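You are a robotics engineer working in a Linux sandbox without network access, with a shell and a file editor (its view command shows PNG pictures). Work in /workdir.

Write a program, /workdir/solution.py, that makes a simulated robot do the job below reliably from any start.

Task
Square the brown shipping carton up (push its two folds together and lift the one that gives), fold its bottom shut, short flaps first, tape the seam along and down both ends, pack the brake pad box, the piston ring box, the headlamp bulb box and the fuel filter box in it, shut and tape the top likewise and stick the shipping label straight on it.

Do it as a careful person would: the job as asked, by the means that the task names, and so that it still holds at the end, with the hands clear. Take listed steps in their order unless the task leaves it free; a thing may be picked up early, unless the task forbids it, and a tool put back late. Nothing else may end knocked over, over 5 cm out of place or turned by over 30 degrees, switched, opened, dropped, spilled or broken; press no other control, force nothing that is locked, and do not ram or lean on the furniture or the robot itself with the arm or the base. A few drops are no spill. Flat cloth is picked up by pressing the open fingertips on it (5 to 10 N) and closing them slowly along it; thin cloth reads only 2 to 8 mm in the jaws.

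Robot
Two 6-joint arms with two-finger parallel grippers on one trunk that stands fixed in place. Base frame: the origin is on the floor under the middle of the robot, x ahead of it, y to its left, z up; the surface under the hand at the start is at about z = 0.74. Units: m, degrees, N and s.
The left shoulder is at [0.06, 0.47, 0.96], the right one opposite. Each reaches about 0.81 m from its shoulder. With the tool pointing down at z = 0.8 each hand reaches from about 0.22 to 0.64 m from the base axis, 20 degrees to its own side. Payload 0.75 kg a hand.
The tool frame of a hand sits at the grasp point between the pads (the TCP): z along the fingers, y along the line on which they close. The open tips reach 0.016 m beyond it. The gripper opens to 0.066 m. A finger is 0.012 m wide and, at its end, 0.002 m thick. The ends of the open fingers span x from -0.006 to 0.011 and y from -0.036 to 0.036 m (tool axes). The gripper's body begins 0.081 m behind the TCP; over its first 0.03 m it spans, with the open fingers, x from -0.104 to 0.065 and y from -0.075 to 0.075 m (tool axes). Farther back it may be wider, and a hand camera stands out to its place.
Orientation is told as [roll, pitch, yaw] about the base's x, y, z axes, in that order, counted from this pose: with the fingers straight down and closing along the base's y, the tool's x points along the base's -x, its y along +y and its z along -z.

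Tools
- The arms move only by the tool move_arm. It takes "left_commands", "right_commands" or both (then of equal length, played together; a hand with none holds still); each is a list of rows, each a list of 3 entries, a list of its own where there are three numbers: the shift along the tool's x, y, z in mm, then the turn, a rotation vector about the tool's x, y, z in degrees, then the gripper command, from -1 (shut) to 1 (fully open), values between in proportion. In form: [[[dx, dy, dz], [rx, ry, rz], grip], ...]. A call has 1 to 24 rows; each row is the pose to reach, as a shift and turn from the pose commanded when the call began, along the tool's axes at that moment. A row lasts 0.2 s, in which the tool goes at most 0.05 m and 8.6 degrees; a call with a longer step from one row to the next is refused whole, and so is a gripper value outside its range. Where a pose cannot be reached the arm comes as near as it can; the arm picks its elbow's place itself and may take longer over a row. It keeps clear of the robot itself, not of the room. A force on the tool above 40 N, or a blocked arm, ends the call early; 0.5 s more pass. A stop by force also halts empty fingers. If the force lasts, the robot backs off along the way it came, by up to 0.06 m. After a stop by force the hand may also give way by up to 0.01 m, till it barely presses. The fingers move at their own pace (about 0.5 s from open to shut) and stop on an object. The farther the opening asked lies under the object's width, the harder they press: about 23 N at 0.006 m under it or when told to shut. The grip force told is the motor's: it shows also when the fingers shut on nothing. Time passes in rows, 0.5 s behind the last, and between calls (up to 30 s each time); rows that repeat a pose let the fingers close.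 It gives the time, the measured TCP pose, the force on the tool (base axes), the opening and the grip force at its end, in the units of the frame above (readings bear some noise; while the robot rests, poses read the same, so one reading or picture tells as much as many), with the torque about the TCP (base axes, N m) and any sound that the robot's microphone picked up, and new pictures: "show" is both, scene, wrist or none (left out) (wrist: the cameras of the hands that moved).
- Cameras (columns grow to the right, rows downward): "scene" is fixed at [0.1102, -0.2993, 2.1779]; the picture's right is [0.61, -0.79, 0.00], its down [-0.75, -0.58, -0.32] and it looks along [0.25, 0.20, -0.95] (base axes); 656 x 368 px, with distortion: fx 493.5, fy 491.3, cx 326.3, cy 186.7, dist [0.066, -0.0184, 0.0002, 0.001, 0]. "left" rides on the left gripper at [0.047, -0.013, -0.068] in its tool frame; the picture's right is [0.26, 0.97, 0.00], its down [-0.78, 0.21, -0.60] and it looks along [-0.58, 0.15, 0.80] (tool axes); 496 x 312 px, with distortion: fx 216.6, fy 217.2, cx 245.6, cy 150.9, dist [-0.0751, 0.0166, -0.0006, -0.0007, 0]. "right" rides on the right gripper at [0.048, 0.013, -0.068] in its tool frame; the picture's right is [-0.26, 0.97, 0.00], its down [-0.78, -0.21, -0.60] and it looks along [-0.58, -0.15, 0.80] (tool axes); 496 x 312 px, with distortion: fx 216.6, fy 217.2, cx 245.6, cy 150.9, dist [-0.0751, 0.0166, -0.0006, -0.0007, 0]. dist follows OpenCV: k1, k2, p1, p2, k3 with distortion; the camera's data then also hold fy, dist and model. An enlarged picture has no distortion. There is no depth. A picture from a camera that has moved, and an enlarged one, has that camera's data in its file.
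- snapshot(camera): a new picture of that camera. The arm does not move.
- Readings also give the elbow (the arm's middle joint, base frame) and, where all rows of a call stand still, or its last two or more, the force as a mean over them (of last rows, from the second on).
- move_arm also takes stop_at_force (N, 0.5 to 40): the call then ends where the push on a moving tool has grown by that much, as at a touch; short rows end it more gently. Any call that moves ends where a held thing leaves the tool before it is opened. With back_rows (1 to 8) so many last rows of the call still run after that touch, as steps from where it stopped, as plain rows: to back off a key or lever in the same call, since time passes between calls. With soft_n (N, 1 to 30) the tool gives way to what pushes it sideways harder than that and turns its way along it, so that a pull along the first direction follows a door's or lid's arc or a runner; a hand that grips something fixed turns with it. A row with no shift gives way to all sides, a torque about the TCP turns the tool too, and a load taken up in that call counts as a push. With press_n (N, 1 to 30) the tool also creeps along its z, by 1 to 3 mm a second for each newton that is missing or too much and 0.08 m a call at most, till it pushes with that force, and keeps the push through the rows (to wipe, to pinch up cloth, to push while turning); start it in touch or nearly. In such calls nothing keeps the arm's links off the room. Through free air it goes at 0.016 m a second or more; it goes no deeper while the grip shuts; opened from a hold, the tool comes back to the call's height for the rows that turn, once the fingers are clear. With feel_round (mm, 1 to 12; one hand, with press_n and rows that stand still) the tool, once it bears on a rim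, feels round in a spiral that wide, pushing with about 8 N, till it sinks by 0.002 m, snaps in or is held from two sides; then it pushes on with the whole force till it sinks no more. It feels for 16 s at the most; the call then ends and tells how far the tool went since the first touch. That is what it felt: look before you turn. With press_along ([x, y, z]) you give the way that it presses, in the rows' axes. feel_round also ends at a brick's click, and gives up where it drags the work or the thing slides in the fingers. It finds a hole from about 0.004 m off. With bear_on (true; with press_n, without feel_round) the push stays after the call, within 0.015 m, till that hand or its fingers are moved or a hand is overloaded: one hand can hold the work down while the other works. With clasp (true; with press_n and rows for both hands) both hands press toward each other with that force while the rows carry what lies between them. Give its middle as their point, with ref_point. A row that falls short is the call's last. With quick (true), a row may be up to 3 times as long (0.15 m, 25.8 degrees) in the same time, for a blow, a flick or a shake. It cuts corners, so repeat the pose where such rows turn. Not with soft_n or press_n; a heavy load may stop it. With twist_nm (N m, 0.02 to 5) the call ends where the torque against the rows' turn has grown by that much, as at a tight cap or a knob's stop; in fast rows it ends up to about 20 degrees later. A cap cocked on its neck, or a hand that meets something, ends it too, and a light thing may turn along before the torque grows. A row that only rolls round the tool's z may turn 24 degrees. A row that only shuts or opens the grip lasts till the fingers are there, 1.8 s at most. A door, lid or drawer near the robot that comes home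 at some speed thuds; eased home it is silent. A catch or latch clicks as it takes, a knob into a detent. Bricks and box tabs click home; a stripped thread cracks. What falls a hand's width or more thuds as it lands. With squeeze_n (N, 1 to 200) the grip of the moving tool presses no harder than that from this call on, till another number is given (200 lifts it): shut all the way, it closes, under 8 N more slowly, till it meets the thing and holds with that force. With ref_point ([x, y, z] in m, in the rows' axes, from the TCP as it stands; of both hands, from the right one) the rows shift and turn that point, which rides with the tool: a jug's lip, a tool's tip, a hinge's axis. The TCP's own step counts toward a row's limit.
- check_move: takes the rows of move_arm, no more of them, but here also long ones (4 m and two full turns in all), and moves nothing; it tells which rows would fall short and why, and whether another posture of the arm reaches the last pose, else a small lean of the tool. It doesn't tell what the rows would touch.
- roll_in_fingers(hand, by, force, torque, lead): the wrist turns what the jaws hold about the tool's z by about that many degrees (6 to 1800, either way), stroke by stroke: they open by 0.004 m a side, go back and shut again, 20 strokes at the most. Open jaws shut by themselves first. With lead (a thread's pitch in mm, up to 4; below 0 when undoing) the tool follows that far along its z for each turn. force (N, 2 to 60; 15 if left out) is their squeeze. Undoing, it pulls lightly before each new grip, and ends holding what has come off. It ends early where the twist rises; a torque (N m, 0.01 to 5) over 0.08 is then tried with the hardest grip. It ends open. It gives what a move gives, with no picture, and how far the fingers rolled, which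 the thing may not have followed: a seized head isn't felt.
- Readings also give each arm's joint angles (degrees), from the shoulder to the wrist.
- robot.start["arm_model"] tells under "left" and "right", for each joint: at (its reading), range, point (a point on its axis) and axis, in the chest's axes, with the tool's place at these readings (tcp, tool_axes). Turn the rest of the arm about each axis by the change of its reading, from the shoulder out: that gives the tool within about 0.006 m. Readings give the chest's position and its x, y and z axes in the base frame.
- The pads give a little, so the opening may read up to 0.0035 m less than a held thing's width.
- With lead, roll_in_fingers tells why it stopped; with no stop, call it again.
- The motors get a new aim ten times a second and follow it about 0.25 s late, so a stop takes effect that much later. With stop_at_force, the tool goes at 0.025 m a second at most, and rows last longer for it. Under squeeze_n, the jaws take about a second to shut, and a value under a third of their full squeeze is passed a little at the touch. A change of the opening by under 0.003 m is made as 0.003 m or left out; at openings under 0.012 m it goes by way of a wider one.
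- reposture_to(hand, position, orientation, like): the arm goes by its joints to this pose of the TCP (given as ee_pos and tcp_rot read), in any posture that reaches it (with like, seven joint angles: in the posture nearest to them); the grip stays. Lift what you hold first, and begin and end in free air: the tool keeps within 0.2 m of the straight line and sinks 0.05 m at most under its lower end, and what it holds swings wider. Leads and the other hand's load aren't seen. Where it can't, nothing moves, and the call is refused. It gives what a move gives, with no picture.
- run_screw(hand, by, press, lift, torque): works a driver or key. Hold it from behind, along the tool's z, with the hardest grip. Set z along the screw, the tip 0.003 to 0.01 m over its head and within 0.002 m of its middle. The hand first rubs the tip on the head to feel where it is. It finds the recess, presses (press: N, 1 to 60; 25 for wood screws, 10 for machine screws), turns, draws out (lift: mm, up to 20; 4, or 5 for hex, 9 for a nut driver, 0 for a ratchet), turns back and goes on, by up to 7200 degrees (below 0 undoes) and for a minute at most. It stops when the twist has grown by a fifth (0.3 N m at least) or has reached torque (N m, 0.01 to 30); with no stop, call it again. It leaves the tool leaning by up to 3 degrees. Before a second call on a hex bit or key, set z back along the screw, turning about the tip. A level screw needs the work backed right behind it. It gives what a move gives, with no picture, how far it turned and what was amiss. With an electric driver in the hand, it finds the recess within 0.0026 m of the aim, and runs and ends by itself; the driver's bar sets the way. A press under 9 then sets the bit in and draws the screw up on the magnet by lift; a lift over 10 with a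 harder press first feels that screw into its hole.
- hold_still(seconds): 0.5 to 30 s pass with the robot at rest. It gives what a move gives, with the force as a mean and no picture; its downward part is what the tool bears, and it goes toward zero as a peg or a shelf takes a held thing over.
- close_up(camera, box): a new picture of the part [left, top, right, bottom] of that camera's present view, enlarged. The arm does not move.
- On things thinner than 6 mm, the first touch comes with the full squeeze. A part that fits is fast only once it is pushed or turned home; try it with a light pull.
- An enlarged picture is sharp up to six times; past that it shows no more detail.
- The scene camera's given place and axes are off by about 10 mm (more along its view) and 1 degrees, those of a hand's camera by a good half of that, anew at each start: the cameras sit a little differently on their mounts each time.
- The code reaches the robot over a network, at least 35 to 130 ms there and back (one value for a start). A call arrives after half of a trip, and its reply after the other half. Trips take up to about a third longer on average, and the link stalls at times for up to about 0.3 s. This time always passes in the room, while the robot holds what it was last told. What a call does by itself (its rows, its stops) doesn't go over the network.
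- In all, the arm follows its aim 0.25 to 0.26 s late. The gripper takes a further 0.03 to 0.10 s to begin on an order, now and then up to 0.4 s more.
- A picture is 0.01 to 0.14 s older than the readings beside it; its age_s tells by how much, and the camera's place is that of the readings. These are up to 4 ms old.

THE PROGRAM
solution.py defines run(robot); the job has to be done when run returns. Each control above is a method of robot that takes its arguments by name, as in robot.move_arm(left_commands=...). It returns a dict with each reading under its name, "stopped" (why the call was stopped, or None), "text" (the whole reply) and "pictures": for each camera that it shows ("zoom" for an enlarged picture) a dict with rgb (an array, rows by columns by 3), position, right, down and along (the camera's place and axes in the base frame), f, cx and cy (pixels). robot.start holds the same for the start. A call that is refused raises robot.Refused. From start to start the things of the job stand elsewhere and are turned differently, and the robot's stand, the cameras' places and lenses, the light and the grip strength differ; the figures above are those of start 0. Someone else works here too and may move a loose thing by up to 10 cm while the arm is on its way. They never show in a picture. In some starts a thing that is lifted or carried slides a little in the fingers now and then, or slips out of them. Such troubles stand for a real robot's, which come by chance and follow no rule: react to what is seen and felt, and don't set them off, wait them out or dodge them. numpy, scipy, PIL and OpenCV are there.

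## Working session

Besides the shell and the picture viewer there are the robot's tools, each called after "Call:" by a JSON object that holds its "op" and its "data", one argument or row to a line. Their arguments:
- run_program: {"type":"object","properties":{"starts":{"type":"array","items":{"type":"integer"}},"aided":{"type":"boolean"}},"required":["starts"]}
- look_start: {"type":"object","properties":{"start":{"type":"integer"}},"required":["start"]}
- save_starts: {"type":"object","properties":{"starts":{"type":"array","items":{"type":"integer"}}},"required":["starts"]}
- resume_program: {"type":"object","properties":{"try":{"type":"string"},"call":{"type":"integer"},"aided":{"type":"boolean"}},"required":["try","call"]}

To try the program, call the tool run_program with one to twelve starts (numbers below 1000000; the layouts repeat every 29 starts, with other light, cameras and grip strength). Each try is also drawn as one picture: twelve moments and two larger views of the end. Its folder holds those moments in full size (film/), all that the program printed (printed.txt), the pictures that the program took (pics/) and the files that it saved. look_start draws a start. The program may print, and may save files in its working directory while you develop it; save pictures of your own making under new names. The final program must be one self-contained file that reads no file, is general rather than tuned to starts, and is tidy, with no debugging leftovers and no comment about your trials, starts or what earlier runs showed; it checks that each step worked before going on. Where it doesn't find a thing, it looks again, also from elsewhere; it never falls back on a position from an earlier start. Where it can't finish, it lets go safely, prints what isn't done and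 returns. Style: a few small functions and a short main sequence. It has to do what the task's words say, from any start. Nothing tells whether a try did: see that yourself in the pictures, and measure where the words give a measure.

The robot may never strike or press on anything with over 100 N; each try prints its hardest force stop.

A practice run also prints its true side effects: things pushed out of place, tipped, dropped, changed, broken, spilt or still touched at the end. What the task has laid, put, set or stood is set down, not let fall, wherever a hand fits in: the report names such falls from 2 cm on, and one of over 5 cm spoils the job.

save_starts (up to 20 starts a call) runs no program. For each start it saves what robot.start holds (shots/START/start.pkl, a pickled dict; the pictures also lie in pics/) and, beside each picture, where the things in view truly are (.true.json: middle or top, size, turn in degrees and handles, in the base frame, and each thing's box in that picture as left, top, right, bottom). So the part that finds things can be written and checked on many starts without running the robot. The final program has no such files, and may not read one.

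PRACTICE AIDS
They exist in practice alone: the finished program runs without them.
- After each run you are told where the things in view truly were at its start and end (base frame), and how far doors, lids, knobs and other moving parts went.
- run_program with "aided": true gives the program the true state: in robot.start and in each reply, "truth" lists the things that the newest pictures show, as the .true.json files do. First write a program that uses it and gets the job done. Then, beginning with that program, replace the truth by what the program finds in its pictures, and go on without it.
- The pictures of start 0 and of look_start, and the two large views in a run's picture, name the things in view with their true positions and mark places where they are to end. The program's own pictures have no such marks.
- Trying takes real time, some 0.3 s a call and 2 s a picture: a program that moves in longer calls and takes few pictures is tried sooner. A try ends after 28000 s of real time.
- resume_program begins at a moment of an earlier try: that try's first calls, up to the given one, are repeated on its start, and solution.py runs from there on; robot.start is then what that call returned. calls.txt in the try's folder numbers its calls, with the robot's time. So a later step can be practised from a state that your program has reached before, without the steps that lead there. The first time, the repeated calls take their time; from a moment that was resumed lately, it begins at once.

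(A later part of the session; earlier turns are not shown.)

```bash
cd /workdir && sed -n 1,330p src/job.py
```

```text
# ---------------------------------------------------------------- the job

class Job:
    """The robot and what is known of its things."""

    def __init__(self, robot):
        self.arms, self.sight = Arms(robot), Sight(robot)
        self.carton = self.place = self.gun_home = self.held = self.label = self.goods = self.board = None
        self.arms.obstacles = {'table and boards': (pose(vec(0, 0, TABLE)), vec(2, 2, 0.07)),
                               'stand': (pose(vec(-0.1, 0, TABLE)), vec(0.27, 0.6, 0.1)),
                               'back of the table': (pose(vec(0.9, 0, TABLE)), vec(0.2, 1, 0.25))}

    def clear_view(self, frame, half, hands=SIDE):
        """Swings arms aside until they hide nothing of this box from the scene camera."""
        points = at(frame, half * np.array(list(product((-1, 0, 1), repeat=3))))
        for hand in hands:
            now = self.arms.joints(hand)
            choices = [raised(now, up) - vec(out, 0, 0, 0, 0, 0) for out in range(0, int(now[0]) + 80, 12) for up in (0, 15, 35)]
            choices = [now] + [joints for joints in choices if self.arms.clearance(hand, [joints]) > 0.04]
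            self.arms.swing(hand, min(choices, key=lambda joints: self.sight.hidden(points, *arm_balls(hand, joints)).sum()))

    def expect(self, **changes):
        self.carton = replace(self.carton, **changes)
        self.arms.obstacles['carton'] = self.carton.bounds()

    def look(self, *others, hands=SIDE):
        """Measures the carton anew; it stands as expected or in one of these other ways."""
        frame, half = self.carton.bounds()
        self.clear_view(frame, half + 0.01, hands)
        self.carton = self.sight.carton(self.carton, *others)
        self.expect()
        return self.carton

    def until(self, done, action, what, tries=3):
        """Repeats an action until its check passes."""
        for _ in range(tries):
            if done():
                return
            try:
                action()
            except Trouble as trouble:
                print(f'Trying again to {what}: {trouble}')
                self.arms.withdraw()
        if not done():
            raise Trouble(f'could not {what}')


def work_place(gun, distance):
    """A place on the table beside the tape board that both arms reach, side on to the left shoulder."""
    handle = at(gun, GUN_HANDLE)
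    places = [vec(x, y, 0.96) for x in np.arange(max(0.345, handle[0] - 0.022), 0.5, 0.005)
              for y in handle[1] - np.arange(0.235, 0.4, 0.005)]
    best = min(places, key=lambda place: 3 * abs(norm(place - SHOULDER[LEFT]) - distance) + abs(place[0] - 0.38)
               + 5 * max(norm(place - SHOULDER[RIGHT]) - 0.635, 0))
    return dict(x=best[0], y=best[1], az=azimuth(best - SHOULDER[LEFT]) + 99)


def board_under(goods):
    """The frame and half size of the board that the spares stand on in two rows."""
    places = np.array([frame[:3, 3] for frame in goods.values()])
    length = unit((places[2:].mean(0) - places[:2].mean(0)) * (1, 1, 0))
    return pose(places.mean(0) + 0.01 * length, turn(Z, azimuth(length))), vec(0.17, 0.105, 0.05)


def survey(job):
    job.clear_view(pose(vec(0.47, -0.02, TABLE)), vec(0.15, 0.55, 0.02))
    job.carton, job.gun_home, job.label = job.sight.flat_carton(), job.sight.gun(), job.sight.label()
    job.goods = job.sight.goods()
    job.place, job.board = work_place(job.gun_home, 0.52), board_under(job.goods)
    job.expect()


def to_gun(job, point):
    return GUN_HANDLE[1] - at(inv(job.gun_home), point)[1]


class Squeeze:
    """Where the hands go as the lying carton opens, with its left fold drawn away from the tape gun."""

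    def __init__(self, job):
        self.arms, self.carton = job.arms, job.carton
        self.along = heading(self.carton.az)
        self.pitch = turn(self.along, -12)  # hands in line with the forearms give way less
        self.first = vec(self.carton.x, self.carton.y, TABLE) + self.along * self.carton.half_length
        self.first_room = to_gun(job, self.first)

    def room(self, shear):
        gained = 0.2 * (np.cos(np.radians(max(self.carton.shear, 32))) - np.cos(np.radians(shear)))
        return np.clip(self.first_room + gained, self.first_room, max(self.first_room, 0.22))

    def wall(self, shear):
        return Z * np.sin(np.radians(shear)) - self.along * np.cos(np.radians(shear))

    def left_fold(self, shear):
        return self.first - self.along * (self.room(shear) - self.first_room)

    def push(self, shear):
        """The force on the right fold: toward the left fold at first, then down the wall so that nothing slides."""
        squeeze = np.interp(shear, (20, 34, 45, 60, 72, 84), (18, 14.5, 11, 8, 6, 0))
        bearing = np.interp(shear, (70, 84, 105, 135), (0, 14, 12, 5))
        return (squeeze * unit(0.24 * self.along - 0.17 * self.wall(shear))
                + min(bearing, 4) * self.wall(shear + 90) - bearing * self.wall(shear))

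    def left(self, shear, share=1.0):
        """The left fingertips as a stop: leaning on the table, their front edge is level with the crease."""
        tilt = np.interp(self.room(shear), (0.115, 0.145, 0.17, 0.21), (12, 20, 20, 36))
        risen = np.interp(shear, (20, 40), (0, 1))
        frame = pose(self.left_fold(shear) + 0.003 * self.along + 0.005 * risen * Z, self.pitch @ lean(self.carton.az + 180, tilt))
        return self.arms.pushing(LEFT, frame, -share * self.push(min(shear, 70)) * (1, 1, 0) - 7 * (share > 0) * (1 - risen) * Z)

    def right(self, shear, share=1.0):
        """The flank of the right fingers on the other fold, rolling over it as it rises."""
        fold = self.left_fold(shear) - 0.244 * self.along + 0.17 * self.wall(shear) + 0.008 * Z
        frame = pose(fold, self.pitch @ lean(self.carton.az, np.interp(shear, (30, 80), (14, -35)), 90))
        return self.arms.pushing(RIGHT, frame @ pose((0, -0.005, 0.013)), share * self.push(shear))

    def both(self, shear, share=1.0):
        return {LEFT: self.left(shear, share), RIGHT: self.right(shear, share)}

    def parted(self, shear, gap):
        return {hand: shifted(frame, gap * SIDE[hand] * self.along) for hand, frame in self.both(shear, 0).items()}


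def drag(job, shift):
    """Slides the flat carton lengthwise with the left fingertips."""
    arms, along = job.arms, heading(job.carton.az)
    frame = pose(job.carton.point(0.02, 0, 0.007), lean(job.carton.az + 180, 12))
    arms.grip({LEFT: SHUT}, 1)
    arms.travel(LEFT, shifted(frame, 0.04 * Z))
    arms.touch({LEFT: frame})
    arms.move({LEFT: arms.pushing(LEFT, shifted(frame, shift * along), 4 * np.sign(shift) * along - 7 * Z)}, 0.04)
    arms.move({LEFT: [shifted(frame, shift * along + height * Z) for height in (0.005, 0.05)]})


def best_shift(job):
    """How far the flat carton should slide for a fingertip to fit between each fold and the board beside it."""
    def room(shift):
        left, right = (job.carton.point(shift + side * job.carton.half_length, 0, 0) for side in (1, -1))
        corners = [job.carton.point(shift - job.carton.half_length, across, 0) for across in (-0.137, 0.137)]
        return min((to_gun(job, left) - 0.095) / 3, box_distance(right, *job.board) - 0.025,
                   box_distance(corners, *job.board).min() + 0.005, 0.017) - 0.1 * abs(shift)

    return max(np.arange(-0.06, 0.06, 0.003), key=room)


def squeeze_open(job, gap, rise):
    """Pushes the two folds together, lifts the right one and takes it well past square, since card springs back."""
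    arms, squeeze, start = job.arms, Squeeze(job), job.carton.shear
    along, parted = squeeze.along, squeeze.parted(start, gap)

    def push_to(shears, share=1.0):
        """Gives the distance between the hands afterwards."""
        arms.move(together([squeeze.both(shear, share) for shear in shears]), 0.045, 20)
        span = apart(arms.pose(LEFT), arms.pose(RIGHT))[0]
        if span < norm(0.24 * along - 0.17 * squeeze.wall(shears[-1])) - 0.02:
            raise Trouble('a fingertip slipped off its fold')
        return span

    arms.grip({LEFT: SHUT, RIGHT: SHUT}, 1)
    for hand, frame in parted.items():
        arms.travel(hand, shifted(frame, 0.09 * Z), frame, *(squeeze.both(shear)[hand] for shear in sweep(start, 86)))
    arms.reach(lifted(parted, 0.02))
    if start < 5:
        heights = arms.touch(parted)
        hand = max(heights, key=heights.get)
        if heights[hand] > TABLE + 0.008:
            arms.shift({LEFT: 0.07 * Z, RIGHT: 0.07 * Z})
            drag(job, -0.012 * SIDE[hand])
            raise Trouble('no room for a finger beside a fold')
        arms.lag[RIGHT] += rise * Z
    else:
        arms.reach({RIGHT: parted[RIGHT]})
        arms.touch({LEFT: parted[LEFT]})
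    push_to([start], 0.45)
    if start < 20:
        try:
            flat = push_to([start + 7], 0.55)
            push_to([start + 9])
            if flat - push_to([start + 18, start + 32]) < 0.007:
                raise Trouble('the folds did not give')
        except Trouble:
            arms.move(together([squeeze.both(start + 6, 0.45), lifted(parted, 0.008)]), 0.06)
            raise
        start += 38
    push_to(sweep(min(start, 80), 86, 6))
    away = squeeze.left(86, 0)
    arms.move({LEFT: [shifted(away, 0.03 * along + 0.03 * Z), shifted(away, 0.16 * along + 0.17 * Z)]})
    arms.move({RIGHT: [squeeze.right(shear) for shear in sweep(94, 141)]}, 0.05)
    arms.wait(4.5)
    arms.move({RIGHT: [shifted(squeeze.right(135, 0), height * Z) for height in (0.02, 0.12)]}, 0.05)
    middle = squeeze.left_fold(90) - 0.124 * along
    job.expect(x=middle[0], y=middle[1], shear=90)


def square_up(job):
    gaps, rises = cycle((0.008, 0.008, 0.012, 0.012)), cycle((0, 0.005, 0.009))
    if abs(best_shift(job)) > 0.008:
        drag(job, best_shift(job))
    job.until(lambda: abs(job.look().shear - 90) < 7, lambda: squeeze_open(job, next(gaps), next(rises)),
              'square the carton up', tries=10)


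def turn_up(job):
    """Pinches a short flap of the lying carton and stands it at the work place, that end up."""
    arms, carton = job.arms, job.carton
    goal = replace(carton, lying=False, **job.place)
    sagged = replace(goal, shear=90 if goal.based else 78).hinge(NEAR) @ inv(goal.hinge(NEAR))  # its weight skews an open tube
    goal = sagged @ goal.frame
    pinch = pose(carton.on_flap(NEAR, carton.flaps[NEAR], FLAP - 0.03))
    pinch = inv(carton.frame) @ pose(pinch[:3, 3] + 0.02 * Z, lean(carton.az - 90, 45))
    lifted, above = shifted(carton.frame, 0.06 * Z), shifted(goal, 0.04 * Z)
    way = [shifted(blend(lifted, above, share), 0.045 * np.sin(np.pi * share) * Z) @ pinch for share in np.linspace(0, 1, 9)]
    arms.grip({RIGHT: 0.4}, 1)
    arms.travel(RIGHT, backed(carton.frame @ pinch, 0.08), *way)
    arms.reach({RIGHT: backed(carton.frame @ pinch, 0.055)})
    arms.reach({RIGHT: carton.frame @ pinch}, 0.08)
    arms.grip({RIGHT: SHUT})
    arms.move({RIGHT: way}, 0.2, 42)
    arms.move({RIGHT: shifted(goal @ pinch, 0.003 * Z)}, 0.04)
    arms.grip({RIGHT: 0.2})
    arms.move({RIGHT: backed(arms.goal(RIGHT), 0.08)})
    job.expect(lying=False, **job.place)


def stand_up(job):
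    before = job.carton
    job.until(lambda: not job.look(before).lying, lambda: turn_up(job), 'stand the carton up')


def together(steps):
    return {hand: [step[hand] for step in steps] for hand in SIDE}


def lifted(frames, height):
    return {hand: shifted(frame, height * Z) for hand, frame in frames.items()}


def come_down(arms, steps, grip, lift=0.07):
    """Lowers both hands to the first of these pairs of poses, in postures that suit them all."""
    arms.grip({LEFT: grip, RIGHT: grip}, 1)
    for hand, path in together(steps).items():
        arms.travel(hand, shifted(path[0], lift * Z), *path)
    arms.reach(lifted(steps[0], lift / 2 + 0.01))
    arms.reach(steps[0], tolerance=0.004)


def pinching_long_flaps(carton, angle):
    return {hand: carton.hinge(flap) @ pose(0 * Z, turn(Y, -angle)) @ pose((FLAP - 0.026) * Z, lean(-90 * SIDE[hand], -22 * SIDE[hand]))
            for hand, flap in LONG_FLAPS.items()}


def carry_and_spread(job):
    """Pinches both long flaps, takes the carton to the work place, trues it and bends the flaps out of the way."""
    arms, carton = job.arms, job.carton
    goal = replace(carton, shear=90, **job.place)
    past = replace(goal, shear=90 + np.clip(0.8 * (90 - carton.shear), -15, 15))
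    angle = min(np.mean(carton.flaps[2:]), -6)
    found = {hand: pinching_long_flaps(carton, min(carton.flaps[flap], -6))[hand] for hand, flap in LONG_FLAPS.items()}
    steps = [found, lifted(found, 0.02), lifted(pinching_long_flaps(past, angle), 0.02)]
    steps += [pinching_long_flaps(past, bent) for bent in sweep(angle, -48)]
    come_down(arms, steps, 0.4)
    arms.grip({LEFT: SHUT, RIGHT: SHUT})
    arms.move(together(steps[1:]), 0.08)
    arms.wait(4)
    arms.move(together([pinching_long_flaps(goal, bent) for bent in sweep(-48, -28)]), 0.08)
    arms.grip({LEFT: 0.2, RIGHT: 0.2})
    arms.move({hand: backed(arms.goal(hand), 0.07) for hand in SIDE})
    job.expect(shear=90, flaps=(*carton.flaps[:2], -28, -28), **job.place)


def in_place(job):
    carton, place = job.look(), job.place
    return (np.hypot(carton.x - place['x'], carton.y - place['y']) < 0.02 and abs(carton.az - place['az']) < 6
            and abs(carton.shear - 90) < 8 and max(carton.flaps[2:]) < -18)


def spread(job):
    job.until(lambda: in_place(job), lambda: carry_and_spread(job), 'put the carton in place with its long flaps spread')


def bend_in(job):
    """Straddles both short flaps and pushes them in at once, far enough for them to spring back to level."""
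    arms, carton = job.arms, job.carton
    start = min(carton.flaps[:2])

    def width(angle):
        return np.interp(angle, (60, 95), (0.042, 0.024))

    def hands(angle):
        state = replace(carton, shear=np.interp(angle, (5, 60), (carton.shear, 90)))
        radius, tilt = np.interp(angle, (70, 110), (0.064, 0.061)), np.interp(angle, (20, 60, 110, 150), (18, 26, 22, 6))
        return {hand: pose(state.on_flap(flap, angle, radius, 0.002) + 0.008 * heading(state.az + 90),
                           lean(azimuth(-state.hinge(flap)[:3, 0]), tilt, -90 * side)) @ pose(-side * width(angle) / 2 * Y)
                for flap, (hand, side) in zip((FAR, NEAR), SIDE.items())}

    angles = sweep(start - 14, 158, 16)
    come_down(arms, [*map(hands, angles)], opened(width(angles[0])))
    for angle in (*angles[1:], angles[-1]):
        arms.grips.update({hand: opened(width(angle)) for hand in SIDE})
        arms.track(hands(angle))
    arms.wait(3.5)
    arms.relax()
    arms.move(together([*map(hands, sweep(150, 95, 20)), lifted(hands(95), 0.12)]), 0.1)
    job.expect(flaps=(90, 90, *carton.flaps[2:]))


def fold_short_flaps(job):
    job.until(lambda: min(job.look().flaps[:2]) > 85, lambda: bend_in(job), 'fold the short flaps')


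def on_top(job, along, across, az=58, tilt=54):
    """The right hand's pose on the shut carton, coming from its right side."""
    return pose(job.carton.point(along, across, FACE + 0.003), lean(job.carton.az + az, tilt))


def bear_on(arms, frame, force):
    height = max(arms.pose(RIGHT)[2, 3] - frame[2, 3], 0.016)
    arms.reach({RIGHT: shifted(frame, height * Z)}, 0.08, 0.004)
    arms.lag[RIGHT][2] = SAG
    arms.move({RIGHT: [shifted(frame, 0.01 * Z), arms.pushing(RIGHT, frame, -force * Z)]}, 0.04)


def spanning_seam(job):
    return on_top(job, -0.067, 0.003, 40)


def beside_seam(job):
    return on_top(job, -0.01, -0.062)
```

```bash
cd /workdir && sed -n 330,644p src/job.py
```

```text
    return on_top(job, -0.01, -0.062)


def bend_shut(job):
    """Folds both long flaps down with fingertips that stand square enough to grip; the right hand then spans the seam."""
    arms, carton = job.arms, job.carton
    askew = azimuth(carton.point(0, 0, 0) - SHOULDER[LEFT]) + 24  # in line with the forearm the wrist would have to flip

    def hands(angle, off=0.003):
        radius, tilt = np.interp(angle, (50, 90), (0.066, 0.056)), np.interp(angle, (0, 60), (66, 42))
        ways = {LEFT: askew, RIGHT: carton.az + np.interp(angle, (20, 80), (72, 58))}
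        return {hand: pose(carton.on_flap(flap, angle, radius, off), lean(ways[hand], tilt)) for hand, flap in LONG_FLAPS.items()}

    def pushes(angle, force):
        return {hand: carton.on_flap(flap, angle, 0, -force) - carton.on_flap(flap, angle, 0) for hand, flap in LONG_FLAPS.items()}

    start = min(carton.flaps[2:])
    angles = sweep(start, 90, 9)
    later = [{**hands(90), RIGHT: frame} for frame in (spanning_seam(job), beside_seam(job))]
    come_down(arms, [hands(start, 0.035), *map(hands, angles), *later], SHUT, 0.08)
    for angle in angles:
        arms.track(hands(angle), pushes(angle, np.interp(angle - start, (0, 30), (1, 4.5))), firm=False)
    last = hands(90)
    arms.track(last, pushes(90, 10))
    job.expect(flaps=(90, 90, 90, 90))
    job.look(hands=[])
    arms.wait(3)
    arms.shift({RIGHT: 0.062 * Z}, 0.05)
    arms.grip({RIGHT: OPEN}, 1)
    bear_on(arms, spanning_seam(job), 12)
    arms.move({LEFT: [shifted(last[LEFT], 0.02 * Z), backed(last[LEFT], 0.12)]})


def fold_long_flaps(job):
    spread(job)
    job.until(lambda: min(job.look(hands=[LEFT]).flaps[2:]) > 78, lambda: bend_shut(job), 'fold the long flaps')


def gun_at(job, along, up, tilt, across=0.0, side=0.0):
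    """The left hand's pose for the gun's roller here on the carton, its handle tilted forward and to the left."""
    upright = np.column_stack([-Z, -X, Y])
    return job.carton.frame @ pose(vec(along, across, up), turn(Y, tilt) @ upright @ turn(Y, side)) @ job.held


def gun_grip(job):
    """The left hand's pose on the lying gun, leant off the carton as far as the hand's width calls for."""
    grip, room = job.gun_home @ GUN_GRIP, to_gun(job, job.carton.point(0.124, 0.089, 0))
    return turned(grip, grip[:3, 3], job.gun_home[:3, 0], -np.interp(room, (0.068, 0.096), (15, 0)))


def gun_way(job):
    """From above the gun's place to the carton's left side."""
    grip = gun_grip(job)
    return [shifted(grip, 0.13 * Z + 0.04 * job.gun_home[:3, 0]), pose(vec(*grip[:2, 3], 1.04), lean(0, 5, 180)),
            gun_at(job, 0.04, 0.1, 10, 0.18)]


def take_gun(job):
    """Lifts the handle in a light grip, so that it swings to its stop on the hand, and only then grips hard."""
    arms, grip, job.held = job.arms, gun_grip(job), GUN_HELD
    way = gun_way(job)
    arms.grip({LEFT: OPEN}, 1)
    arms.travel(LEFT, shifted(grip, 0.12 * Z), grip, *way)
    arms.reach({LEFT: shifted(grip, 0.05 * Z)})
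    arms.reach({LEFT: grip}, 0.06)
    arms.grip({LEFT: SHUT}, 7, squeeze_n=10)
    arms.move({LEFT: [shifted(grip, 0.07 * Z + 0.012 * job.gun_home[:3, 0]), way[0]]}, 0.08)
    arms.grip({LEFT: SHUT}, 4, squeeze_n=200)
    arms.tool[LEFT] = inv(job.held)[:3, 3]
    arms.move({LEFT: way[1:]}, 0.12)


def hover(job, *place):
    """Brings the roller to a place and sees how the gun sits in the hand there."""
    arms = job.arms
    arms.reach({LEFT: gun_at(job, *place)}, 0.1, 0.005)
    job.held = inv(job.sight.held_gun(arms.pose(LEFT) @ inv(job.held))) @ arms.pose(LEFT)
    arms.tool[LEFT] = inv(job.held)[:3, 3]


def put_gun_back(job):
    arms, grip = job.arms, gun_grip(job)
    arms.move({LEFT: gun_way(job)[::-1]}, 0.12)
    arms.tool[LEFT] = 0 * Z
    arms.reach({LEFT: shifted(grip, 0.004 * Z)}, 0.06)
    arms.grip({LEFT: 0.4})
    arms.move({LEFT: shifted(grip, 0.15 * Z)})


def take_hold(job, frame, way, forces):
    """Presses the roller on the card, harder and then to either side, until the tape is heard to take."""
    arms = job.arms
    for aside in np.outer((0, 0.016, -0.016), job.carton.frame[:3, 1]):
        arms.relax([LEFT])
        arms.reach({LEFT: shifted(frame, aside - 0.024 * way)}, 0.08, 0.004)
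        for force in forces:
            arms.heard = ''
            arms.track({LEFT: shifted(frame, aside)}, {LEFT: force * way})
            if 'rip' in arms.heard:
                return aside, force
        arms.move({LEFT: shifted(frame, aside - 0.024 * way)}, 0.08)
    raise Trouble('the tape did not take')


def roll_off(job, frames, way, forces, least=0):
    """Lays tape along these poses until the roller runs off the edge of the face that it presses on."""
    arms, way = job.arms, job.carton.frame[:3, :3] @ way
    aside, force = take_hold(job, frames[0], way, forces)
    depths = []
    for frame in frames:
        arms.track({LEFT: shifted(frame, aside)}, {LEFT: max(force + 1.5, least) * way})
        depths.append(-arms.error(LEFT, frame) @ way)
        if depths[-1] > np.median(depths) + 0.014:
            break
    arms.relax([LEFT])


def tape_top(job, end):
    """From the middle of the seam to one end."""
    start, tilts = (0.035, (20, 10)) if end > 0 else (0.045, (10, 0))
    hover(job, start, 0.095, tilts[0])
    frames = [gun_at(job, start + end * gone, FACE + 0.012, np.interp(gone, (0, 0.06), tilts), 0, 1)
              for gone in np.arange(0, 0.18 - end * start, 0.02)]
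    roll_off(job, frames, -Z, (5, 8, 10), 10)
    job.arms.move({LEFT: gun_at(job, end * 0.165, 0.05, tilts[1])}, 0.08)


def tape_wall(job, end):
    """Down first and then up over the edge, since the roller may be a finger's width higher or lower than the arm reads."""
    tilt, side = (58, 3) if end > 0 else (-6, 0)
    hover(job, end * 0.17, 0.03, tilt, 0, side)
    frames = [gun_at(job, end * 0.136, up, tilt, 0, side) for up in (0.022, 0.008, *np.arange(-0.006, 0.11, 0.015))]
    roll_off(job, frames, -end * X, (3, 5.5, 7, 8.5))
    job.arms.move({LEFT: gun_at(job, end * 0.11, 0.105, tilt, 0, side)}, 0.06)


def tape_seam(job):
    arms = job.arms
    tape_top(job, 1)
    arms.shift({RIGHT: 0.04 * Z})
    arms.grip({RIGHT: SHUT}, 1)
    bear_on(arms, beside_seam(job), 15)
    tape_wall(job, 1)
    tape_top(job, -1)
    tape_wall(job, -1)
    arms.move({LEFT: gun_at(job, -0.06, 0.11, 0, 0.1)}, 0.1, 25)
    arms.shift({RIGHT: 0.07 * Z})


def clasping(middle, az, roll, tilt, gap=0.0):
    """Both hands on the end walls; fingertips hold only when they stand nearly square to the card."""
    aims = {LEFT: turn(X, -50) @ lean(180, tilt - 6, 180), RIGHT: turn(X, -38) @ lean(0, tilt)}
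    return {hand: pose(middle, turn(Z, az) @ turn(X, roll)) @ pose(side * (0.126 + gap) * X, aims[hand]) for hand, side in SIDE.items()}


def lay_down(job):
    """Clasps the taped carton near one side, so that it swings over when lifted, and lays it down open end first."""
    arms, az, first = job.arms, job.carton.az, job.carton.point(0, 0.06, 0.004)
    goal = Carton(0.44, at(job.gun_home, GUN_HANDLE)[1] - 0.32, 90, lying=True, based=True)
    shift = vec(0.39, goal.y, first[2]) - first
    way = [(first, az, 0, 72)] * 2
    way += [(first + share * shift + 0.02 * Z, az + share * (90 - az), 0, 72 + 14 * share) for share in (0, 0.3, 0.6, 1)]
    way += [(vec(x, goal.y, TABLE + height), 90, roll, tilt) for x, height, roll, tilt in (
        (0.405, 0.175, 18, 86), (0.42, 0.192, 36, 86), (0.43, 0.205, 52, 86), (0.44, 0.215, 62, 86),
        (0.44, 0.185, 62, 84), (0.44, 0.16, 62, 80), (0.44, 0.147, 62, 80), (0.44, 0.142, 62, 80))]
    come_down(arms, [clasping(*way[0], 0.025), *(clasping(*step) for step in way)], SHUT, 0.09)
    arms.move(clasping(*way[0]), 0.04)
    for step in way:
        arms.track(clasping(*step), {hand: -9 * side * heading(step[1]) for hand, side in SIDE.items()})
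    arms.move(clasping(*way[-1]), 0.05)
    arms.shift({hand: vec(0, 0.02 * side, 0.008) for hand, side in SIDE.items()}, 0.05)
    arms.move(lifted(clasping(*way[-1][:3], 60, 0.04), 0.1))
    job.carton = goal
    job.expect()


def tip_over(job):
    before, tumbled = job.carton, Carton(0.46, job.carton.y, 90, based=True)
    job.until(lambda: job.look(before, tumbled).based, lambda: lay_down(job), 'tip the carton over')
    job.place = work_place(job.gun_home, 0.555)


def berth(job, name):
    """Where a box is to stand: three lengthwise in a row and the last across them, clear of the short flaps' swing."""
    across, up, az = {BRAKE: (-0.04, 0, 0), RING: (0.04, 0, 0), BULB: (0, 0, 0), FILTER: (0, GOODS[BULB][2], 90)}[name]
    return job.carton.frame @ pose(vec(0, across, FLOOR + up + GOODS[name][2] / 2), turn(Z, az))


def placing(job, name):
    """The hand's pose at a box's berth, leant off the flaps and toward the shoulder, and its hold on the box."""
    box = berth(job, name)
    across = at(inv(job.carton.frame), box[:3, 3])[1]
    top = (GOODS[name][2] / 2 - 0.017) * Z
    if name == FILTER:
        hold = pose(top, lean(0, 0))
        return within_reach(RIGHT, box @ pose(0 * Z, turn(Z, 180)) @ hold), hold
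    hold = pose(top, lean(0, 15))
    return within_reach(RIGHT, box @ pose(abs(across) / 6 * Z, turn(X, 350 * across)) @ hold), hold


def straddle(arms, grip):
    """Lowers the open right hand over a box; if a fingertip comes down on it, the hand tries a little to each side."""
    for aside in (0, 0.007, -0.007, 0.013, -0.013):
        frame = grip @ pose(aside * Y)
        arms.reach({RIGHT: shifted(frame, 0.03 * Z)}, 0.08)
        arms.reach({RIGHT: frame}, 0.05)
        if arms.error(RIGHT, frame)[2] > -0.007:
            return frame
        arms.shift({RIGHT: 0.012 * Z})
    raise Trouble('the fingers did not get past the box')


def pick(job, name, hold, destination):
    arms, box = job.arms, job.goods[name]
    grips = [box @ pose(0 * Z, turn(Z, az)) @ hold for az in (0, 180)]
    goal = postures(RIGHT, destination)[0]
    grip = min(grips, key=lambda grip: 20 * apart(grip, within_reach(RIGHT, shifted(grip, 0.05 * Z)))[1]
               + norm(postures(RIGHT, grip)[0] - goal))
    arms.grip({RIGHT: OPEN}, 1)
    arms.travel(RIGHT, shifted(grip, 0.09 * Z), grip)
    grip = straddle(arms, grip)
    arms.grip({RIGHT: SHUT}, 5)
    if abs(arms.opening(RIGHT) - GOODS[name][1]) > 0.007:
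        arms.grip({RIGHT: OPEN})
        raise Trouble(f'the fingers missed the {name}')
    arms.move({RIGHT: shifted(grip, 0.1 * Z)})


def put_in(job, name):
    arms, (frame, hold) = job.arms, placing(job, name)
    above = shifted(frame, 0.012 * heading(job.carton.az) + (0.985 - frame[2, 3]) * Z)
    if name == BULB:
        part_boxes(job)
    pick(job, name, hold, above)
    arms.travel(RIGHT, above, frame)
    arms.reach({RIGHT: [blend(above, frame, 0.7), shifted(frame, 0.015 * Z)]}, 0.1)
    arms.move({RIGHT: shifted(frame, -0.003 * Z)}, 0.04)
    arms.grip({RIGHT: opened(GOODS[name][1] + 0.014)})
    arms.move({RIGHT: [shifted(frame, 0.03 * Z), above]})


def part_boxes(job):
    """Opens the fingers between the two flat boxes, which slides them to the walls."""
    arms, frame = job.arms, job.carton.frame @ pose((FLOOR + 0.008) * Z, lean(0, 15))
    above = shifted(frame, 0.012 * heading(job.carton.az) + 0.2 * Z)
    arms.grip({RIGHT: SHUT}, 1)
    arms.travel(RIGHT, above, frame)
    arms.reach({RIGHT: [blend(above, frame, 0.7), shifted(frame, 0.03 * Z)]}, 0.1)
    arms.reach({RIGHT: frame}, 0.05)
    for width in (0.02, 0.035, 0.048, 0.02):
        arms.grip({RIGHT: opened(width)}, 1)
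    arms.move({RIGHT: [shifted(frame, 0.03 * Z), above]})


def packed(job, name):
    """Looks at the carton and for a box, and tells whether the one is in the other."""
    job.clear_view(pose(vec(0.48, -0.27, TABLE + 0.06)), vec(0.2, 0.4, 0.06), [RIGHT])
    job.look()
    job.goods[name] = job.sight.box(name)
    return box_distance(job.goods[name][:3, 3], job.carton.frame, vec(0.11, 0.075, 0.035)) < 0


def pack(job):
    for name in GOODS:
        job.until(lambda: packed(job, name), lambda: put_in(job, name), f'pack the {name}', tries=4)


def label_hand(job, hang):
    """The left hand's pose when the label's free end touches the left flap and the rest stands at this angle."""
    end = job.carton.point(-LABEL[0] / 2, 0.038, FACE + 0.003)
    toward = heading(job.carton.az) * np.cos(np.radians(hang)) + Z * np.sin(np.radians(hang))
    return pose(end + (LABEL[0] - 0.012) * toward, lean(job.carton.az - 180, 46, -90))


def take_label(job):
    """Pinches the edge that stands out from the feeder, and brings the label over the carton from its far end."""
    arms, along = job.arms, job.label[:3, 0]
    pinch, over = job.label @ pose(vec(0.012 - LABEL[0] / 2, 0, -0.002), lean(0, 68, -90)), shifted(label_hand(job, 40), 0.03 * Z)
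    before = shifted(pinch, 0.008 * Z - 0.036 * along)
    way = [shifted(pinch, vec(*rise)) for rise in ((-0.02, 0, 0.04), (-0.04, 0, 0.14))]
    way += [pose(blend(way[-1], over, share)[:3, 3], lean((job.carton.az - 180) * share, 68 - 22 * share, -90)) for share in np.linspace(0.1, 1, 10)]
    arms.grip({LEFT: 0.3}, 1)
    arms.travel(LEFT, shifted(before, 0.08 * Z), before, pinch, *way, label_hand(job, 0))
    arms.reach({LEFT: before})
    arms.reach({LEFT: pinch}, 0.05)
    arms.grip({LEFT: SHUT}, 4)
    arms.move({LEFT: way[:2]}, 0.05)
    arms.move({LEFT: way[2:]})
    arms.reach({LEFT: over})
    see(job, 'over', .15)


def stick_label(job):
    arms = job.arms
    for hang in (40, 30, 20, 10, 0):
        arms.track({LEFT: label_hand(job, hang)})
    see(job, 'laid', .15)
    arms.grip({RIGHT: SHUT}, 1)
    above = pose(job.carton.point(-0.035, 0.038, FACE + 0.06), lean(job.carton.az + 58, 42))
    arms.travel(RIGHT, above)
    bear_on(arms, on_top(job, -0.035, 0.038, tilt=40), 8)
    arms.grip({LEFT: -0.7})
    last = label_hand(job, 0)
    arms.move({LEFT: [shifted(last, 0.022 * heading(job.carton.az) + 0.008 * Z),
                      pose(job.carton.point(0.08, 0.08, FACE + 0.08), lean(job.carton.az - 160, 35, -65))]}, 0.04)
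    see(job, 'left', .15)
    for along in (0, 0.04):
        arms.shift({RIGHT: 0.015 * Z})
        bear_on(arms, on_top(job, along, 0.038, tilt=40), 8)
    arms.withdraw()
    job.look()


STEPS = (survey, square_up, stand_up, spread, fold_short_flaps, fold_long_flaps, take_gun, tape_seam, put_gun_back,
         tip_over, stand_up, spread, pack, fold_short_flaps, fold_long_flaps, take_gun, tape_seam, put_gun_back, take_label, stick_label)
```

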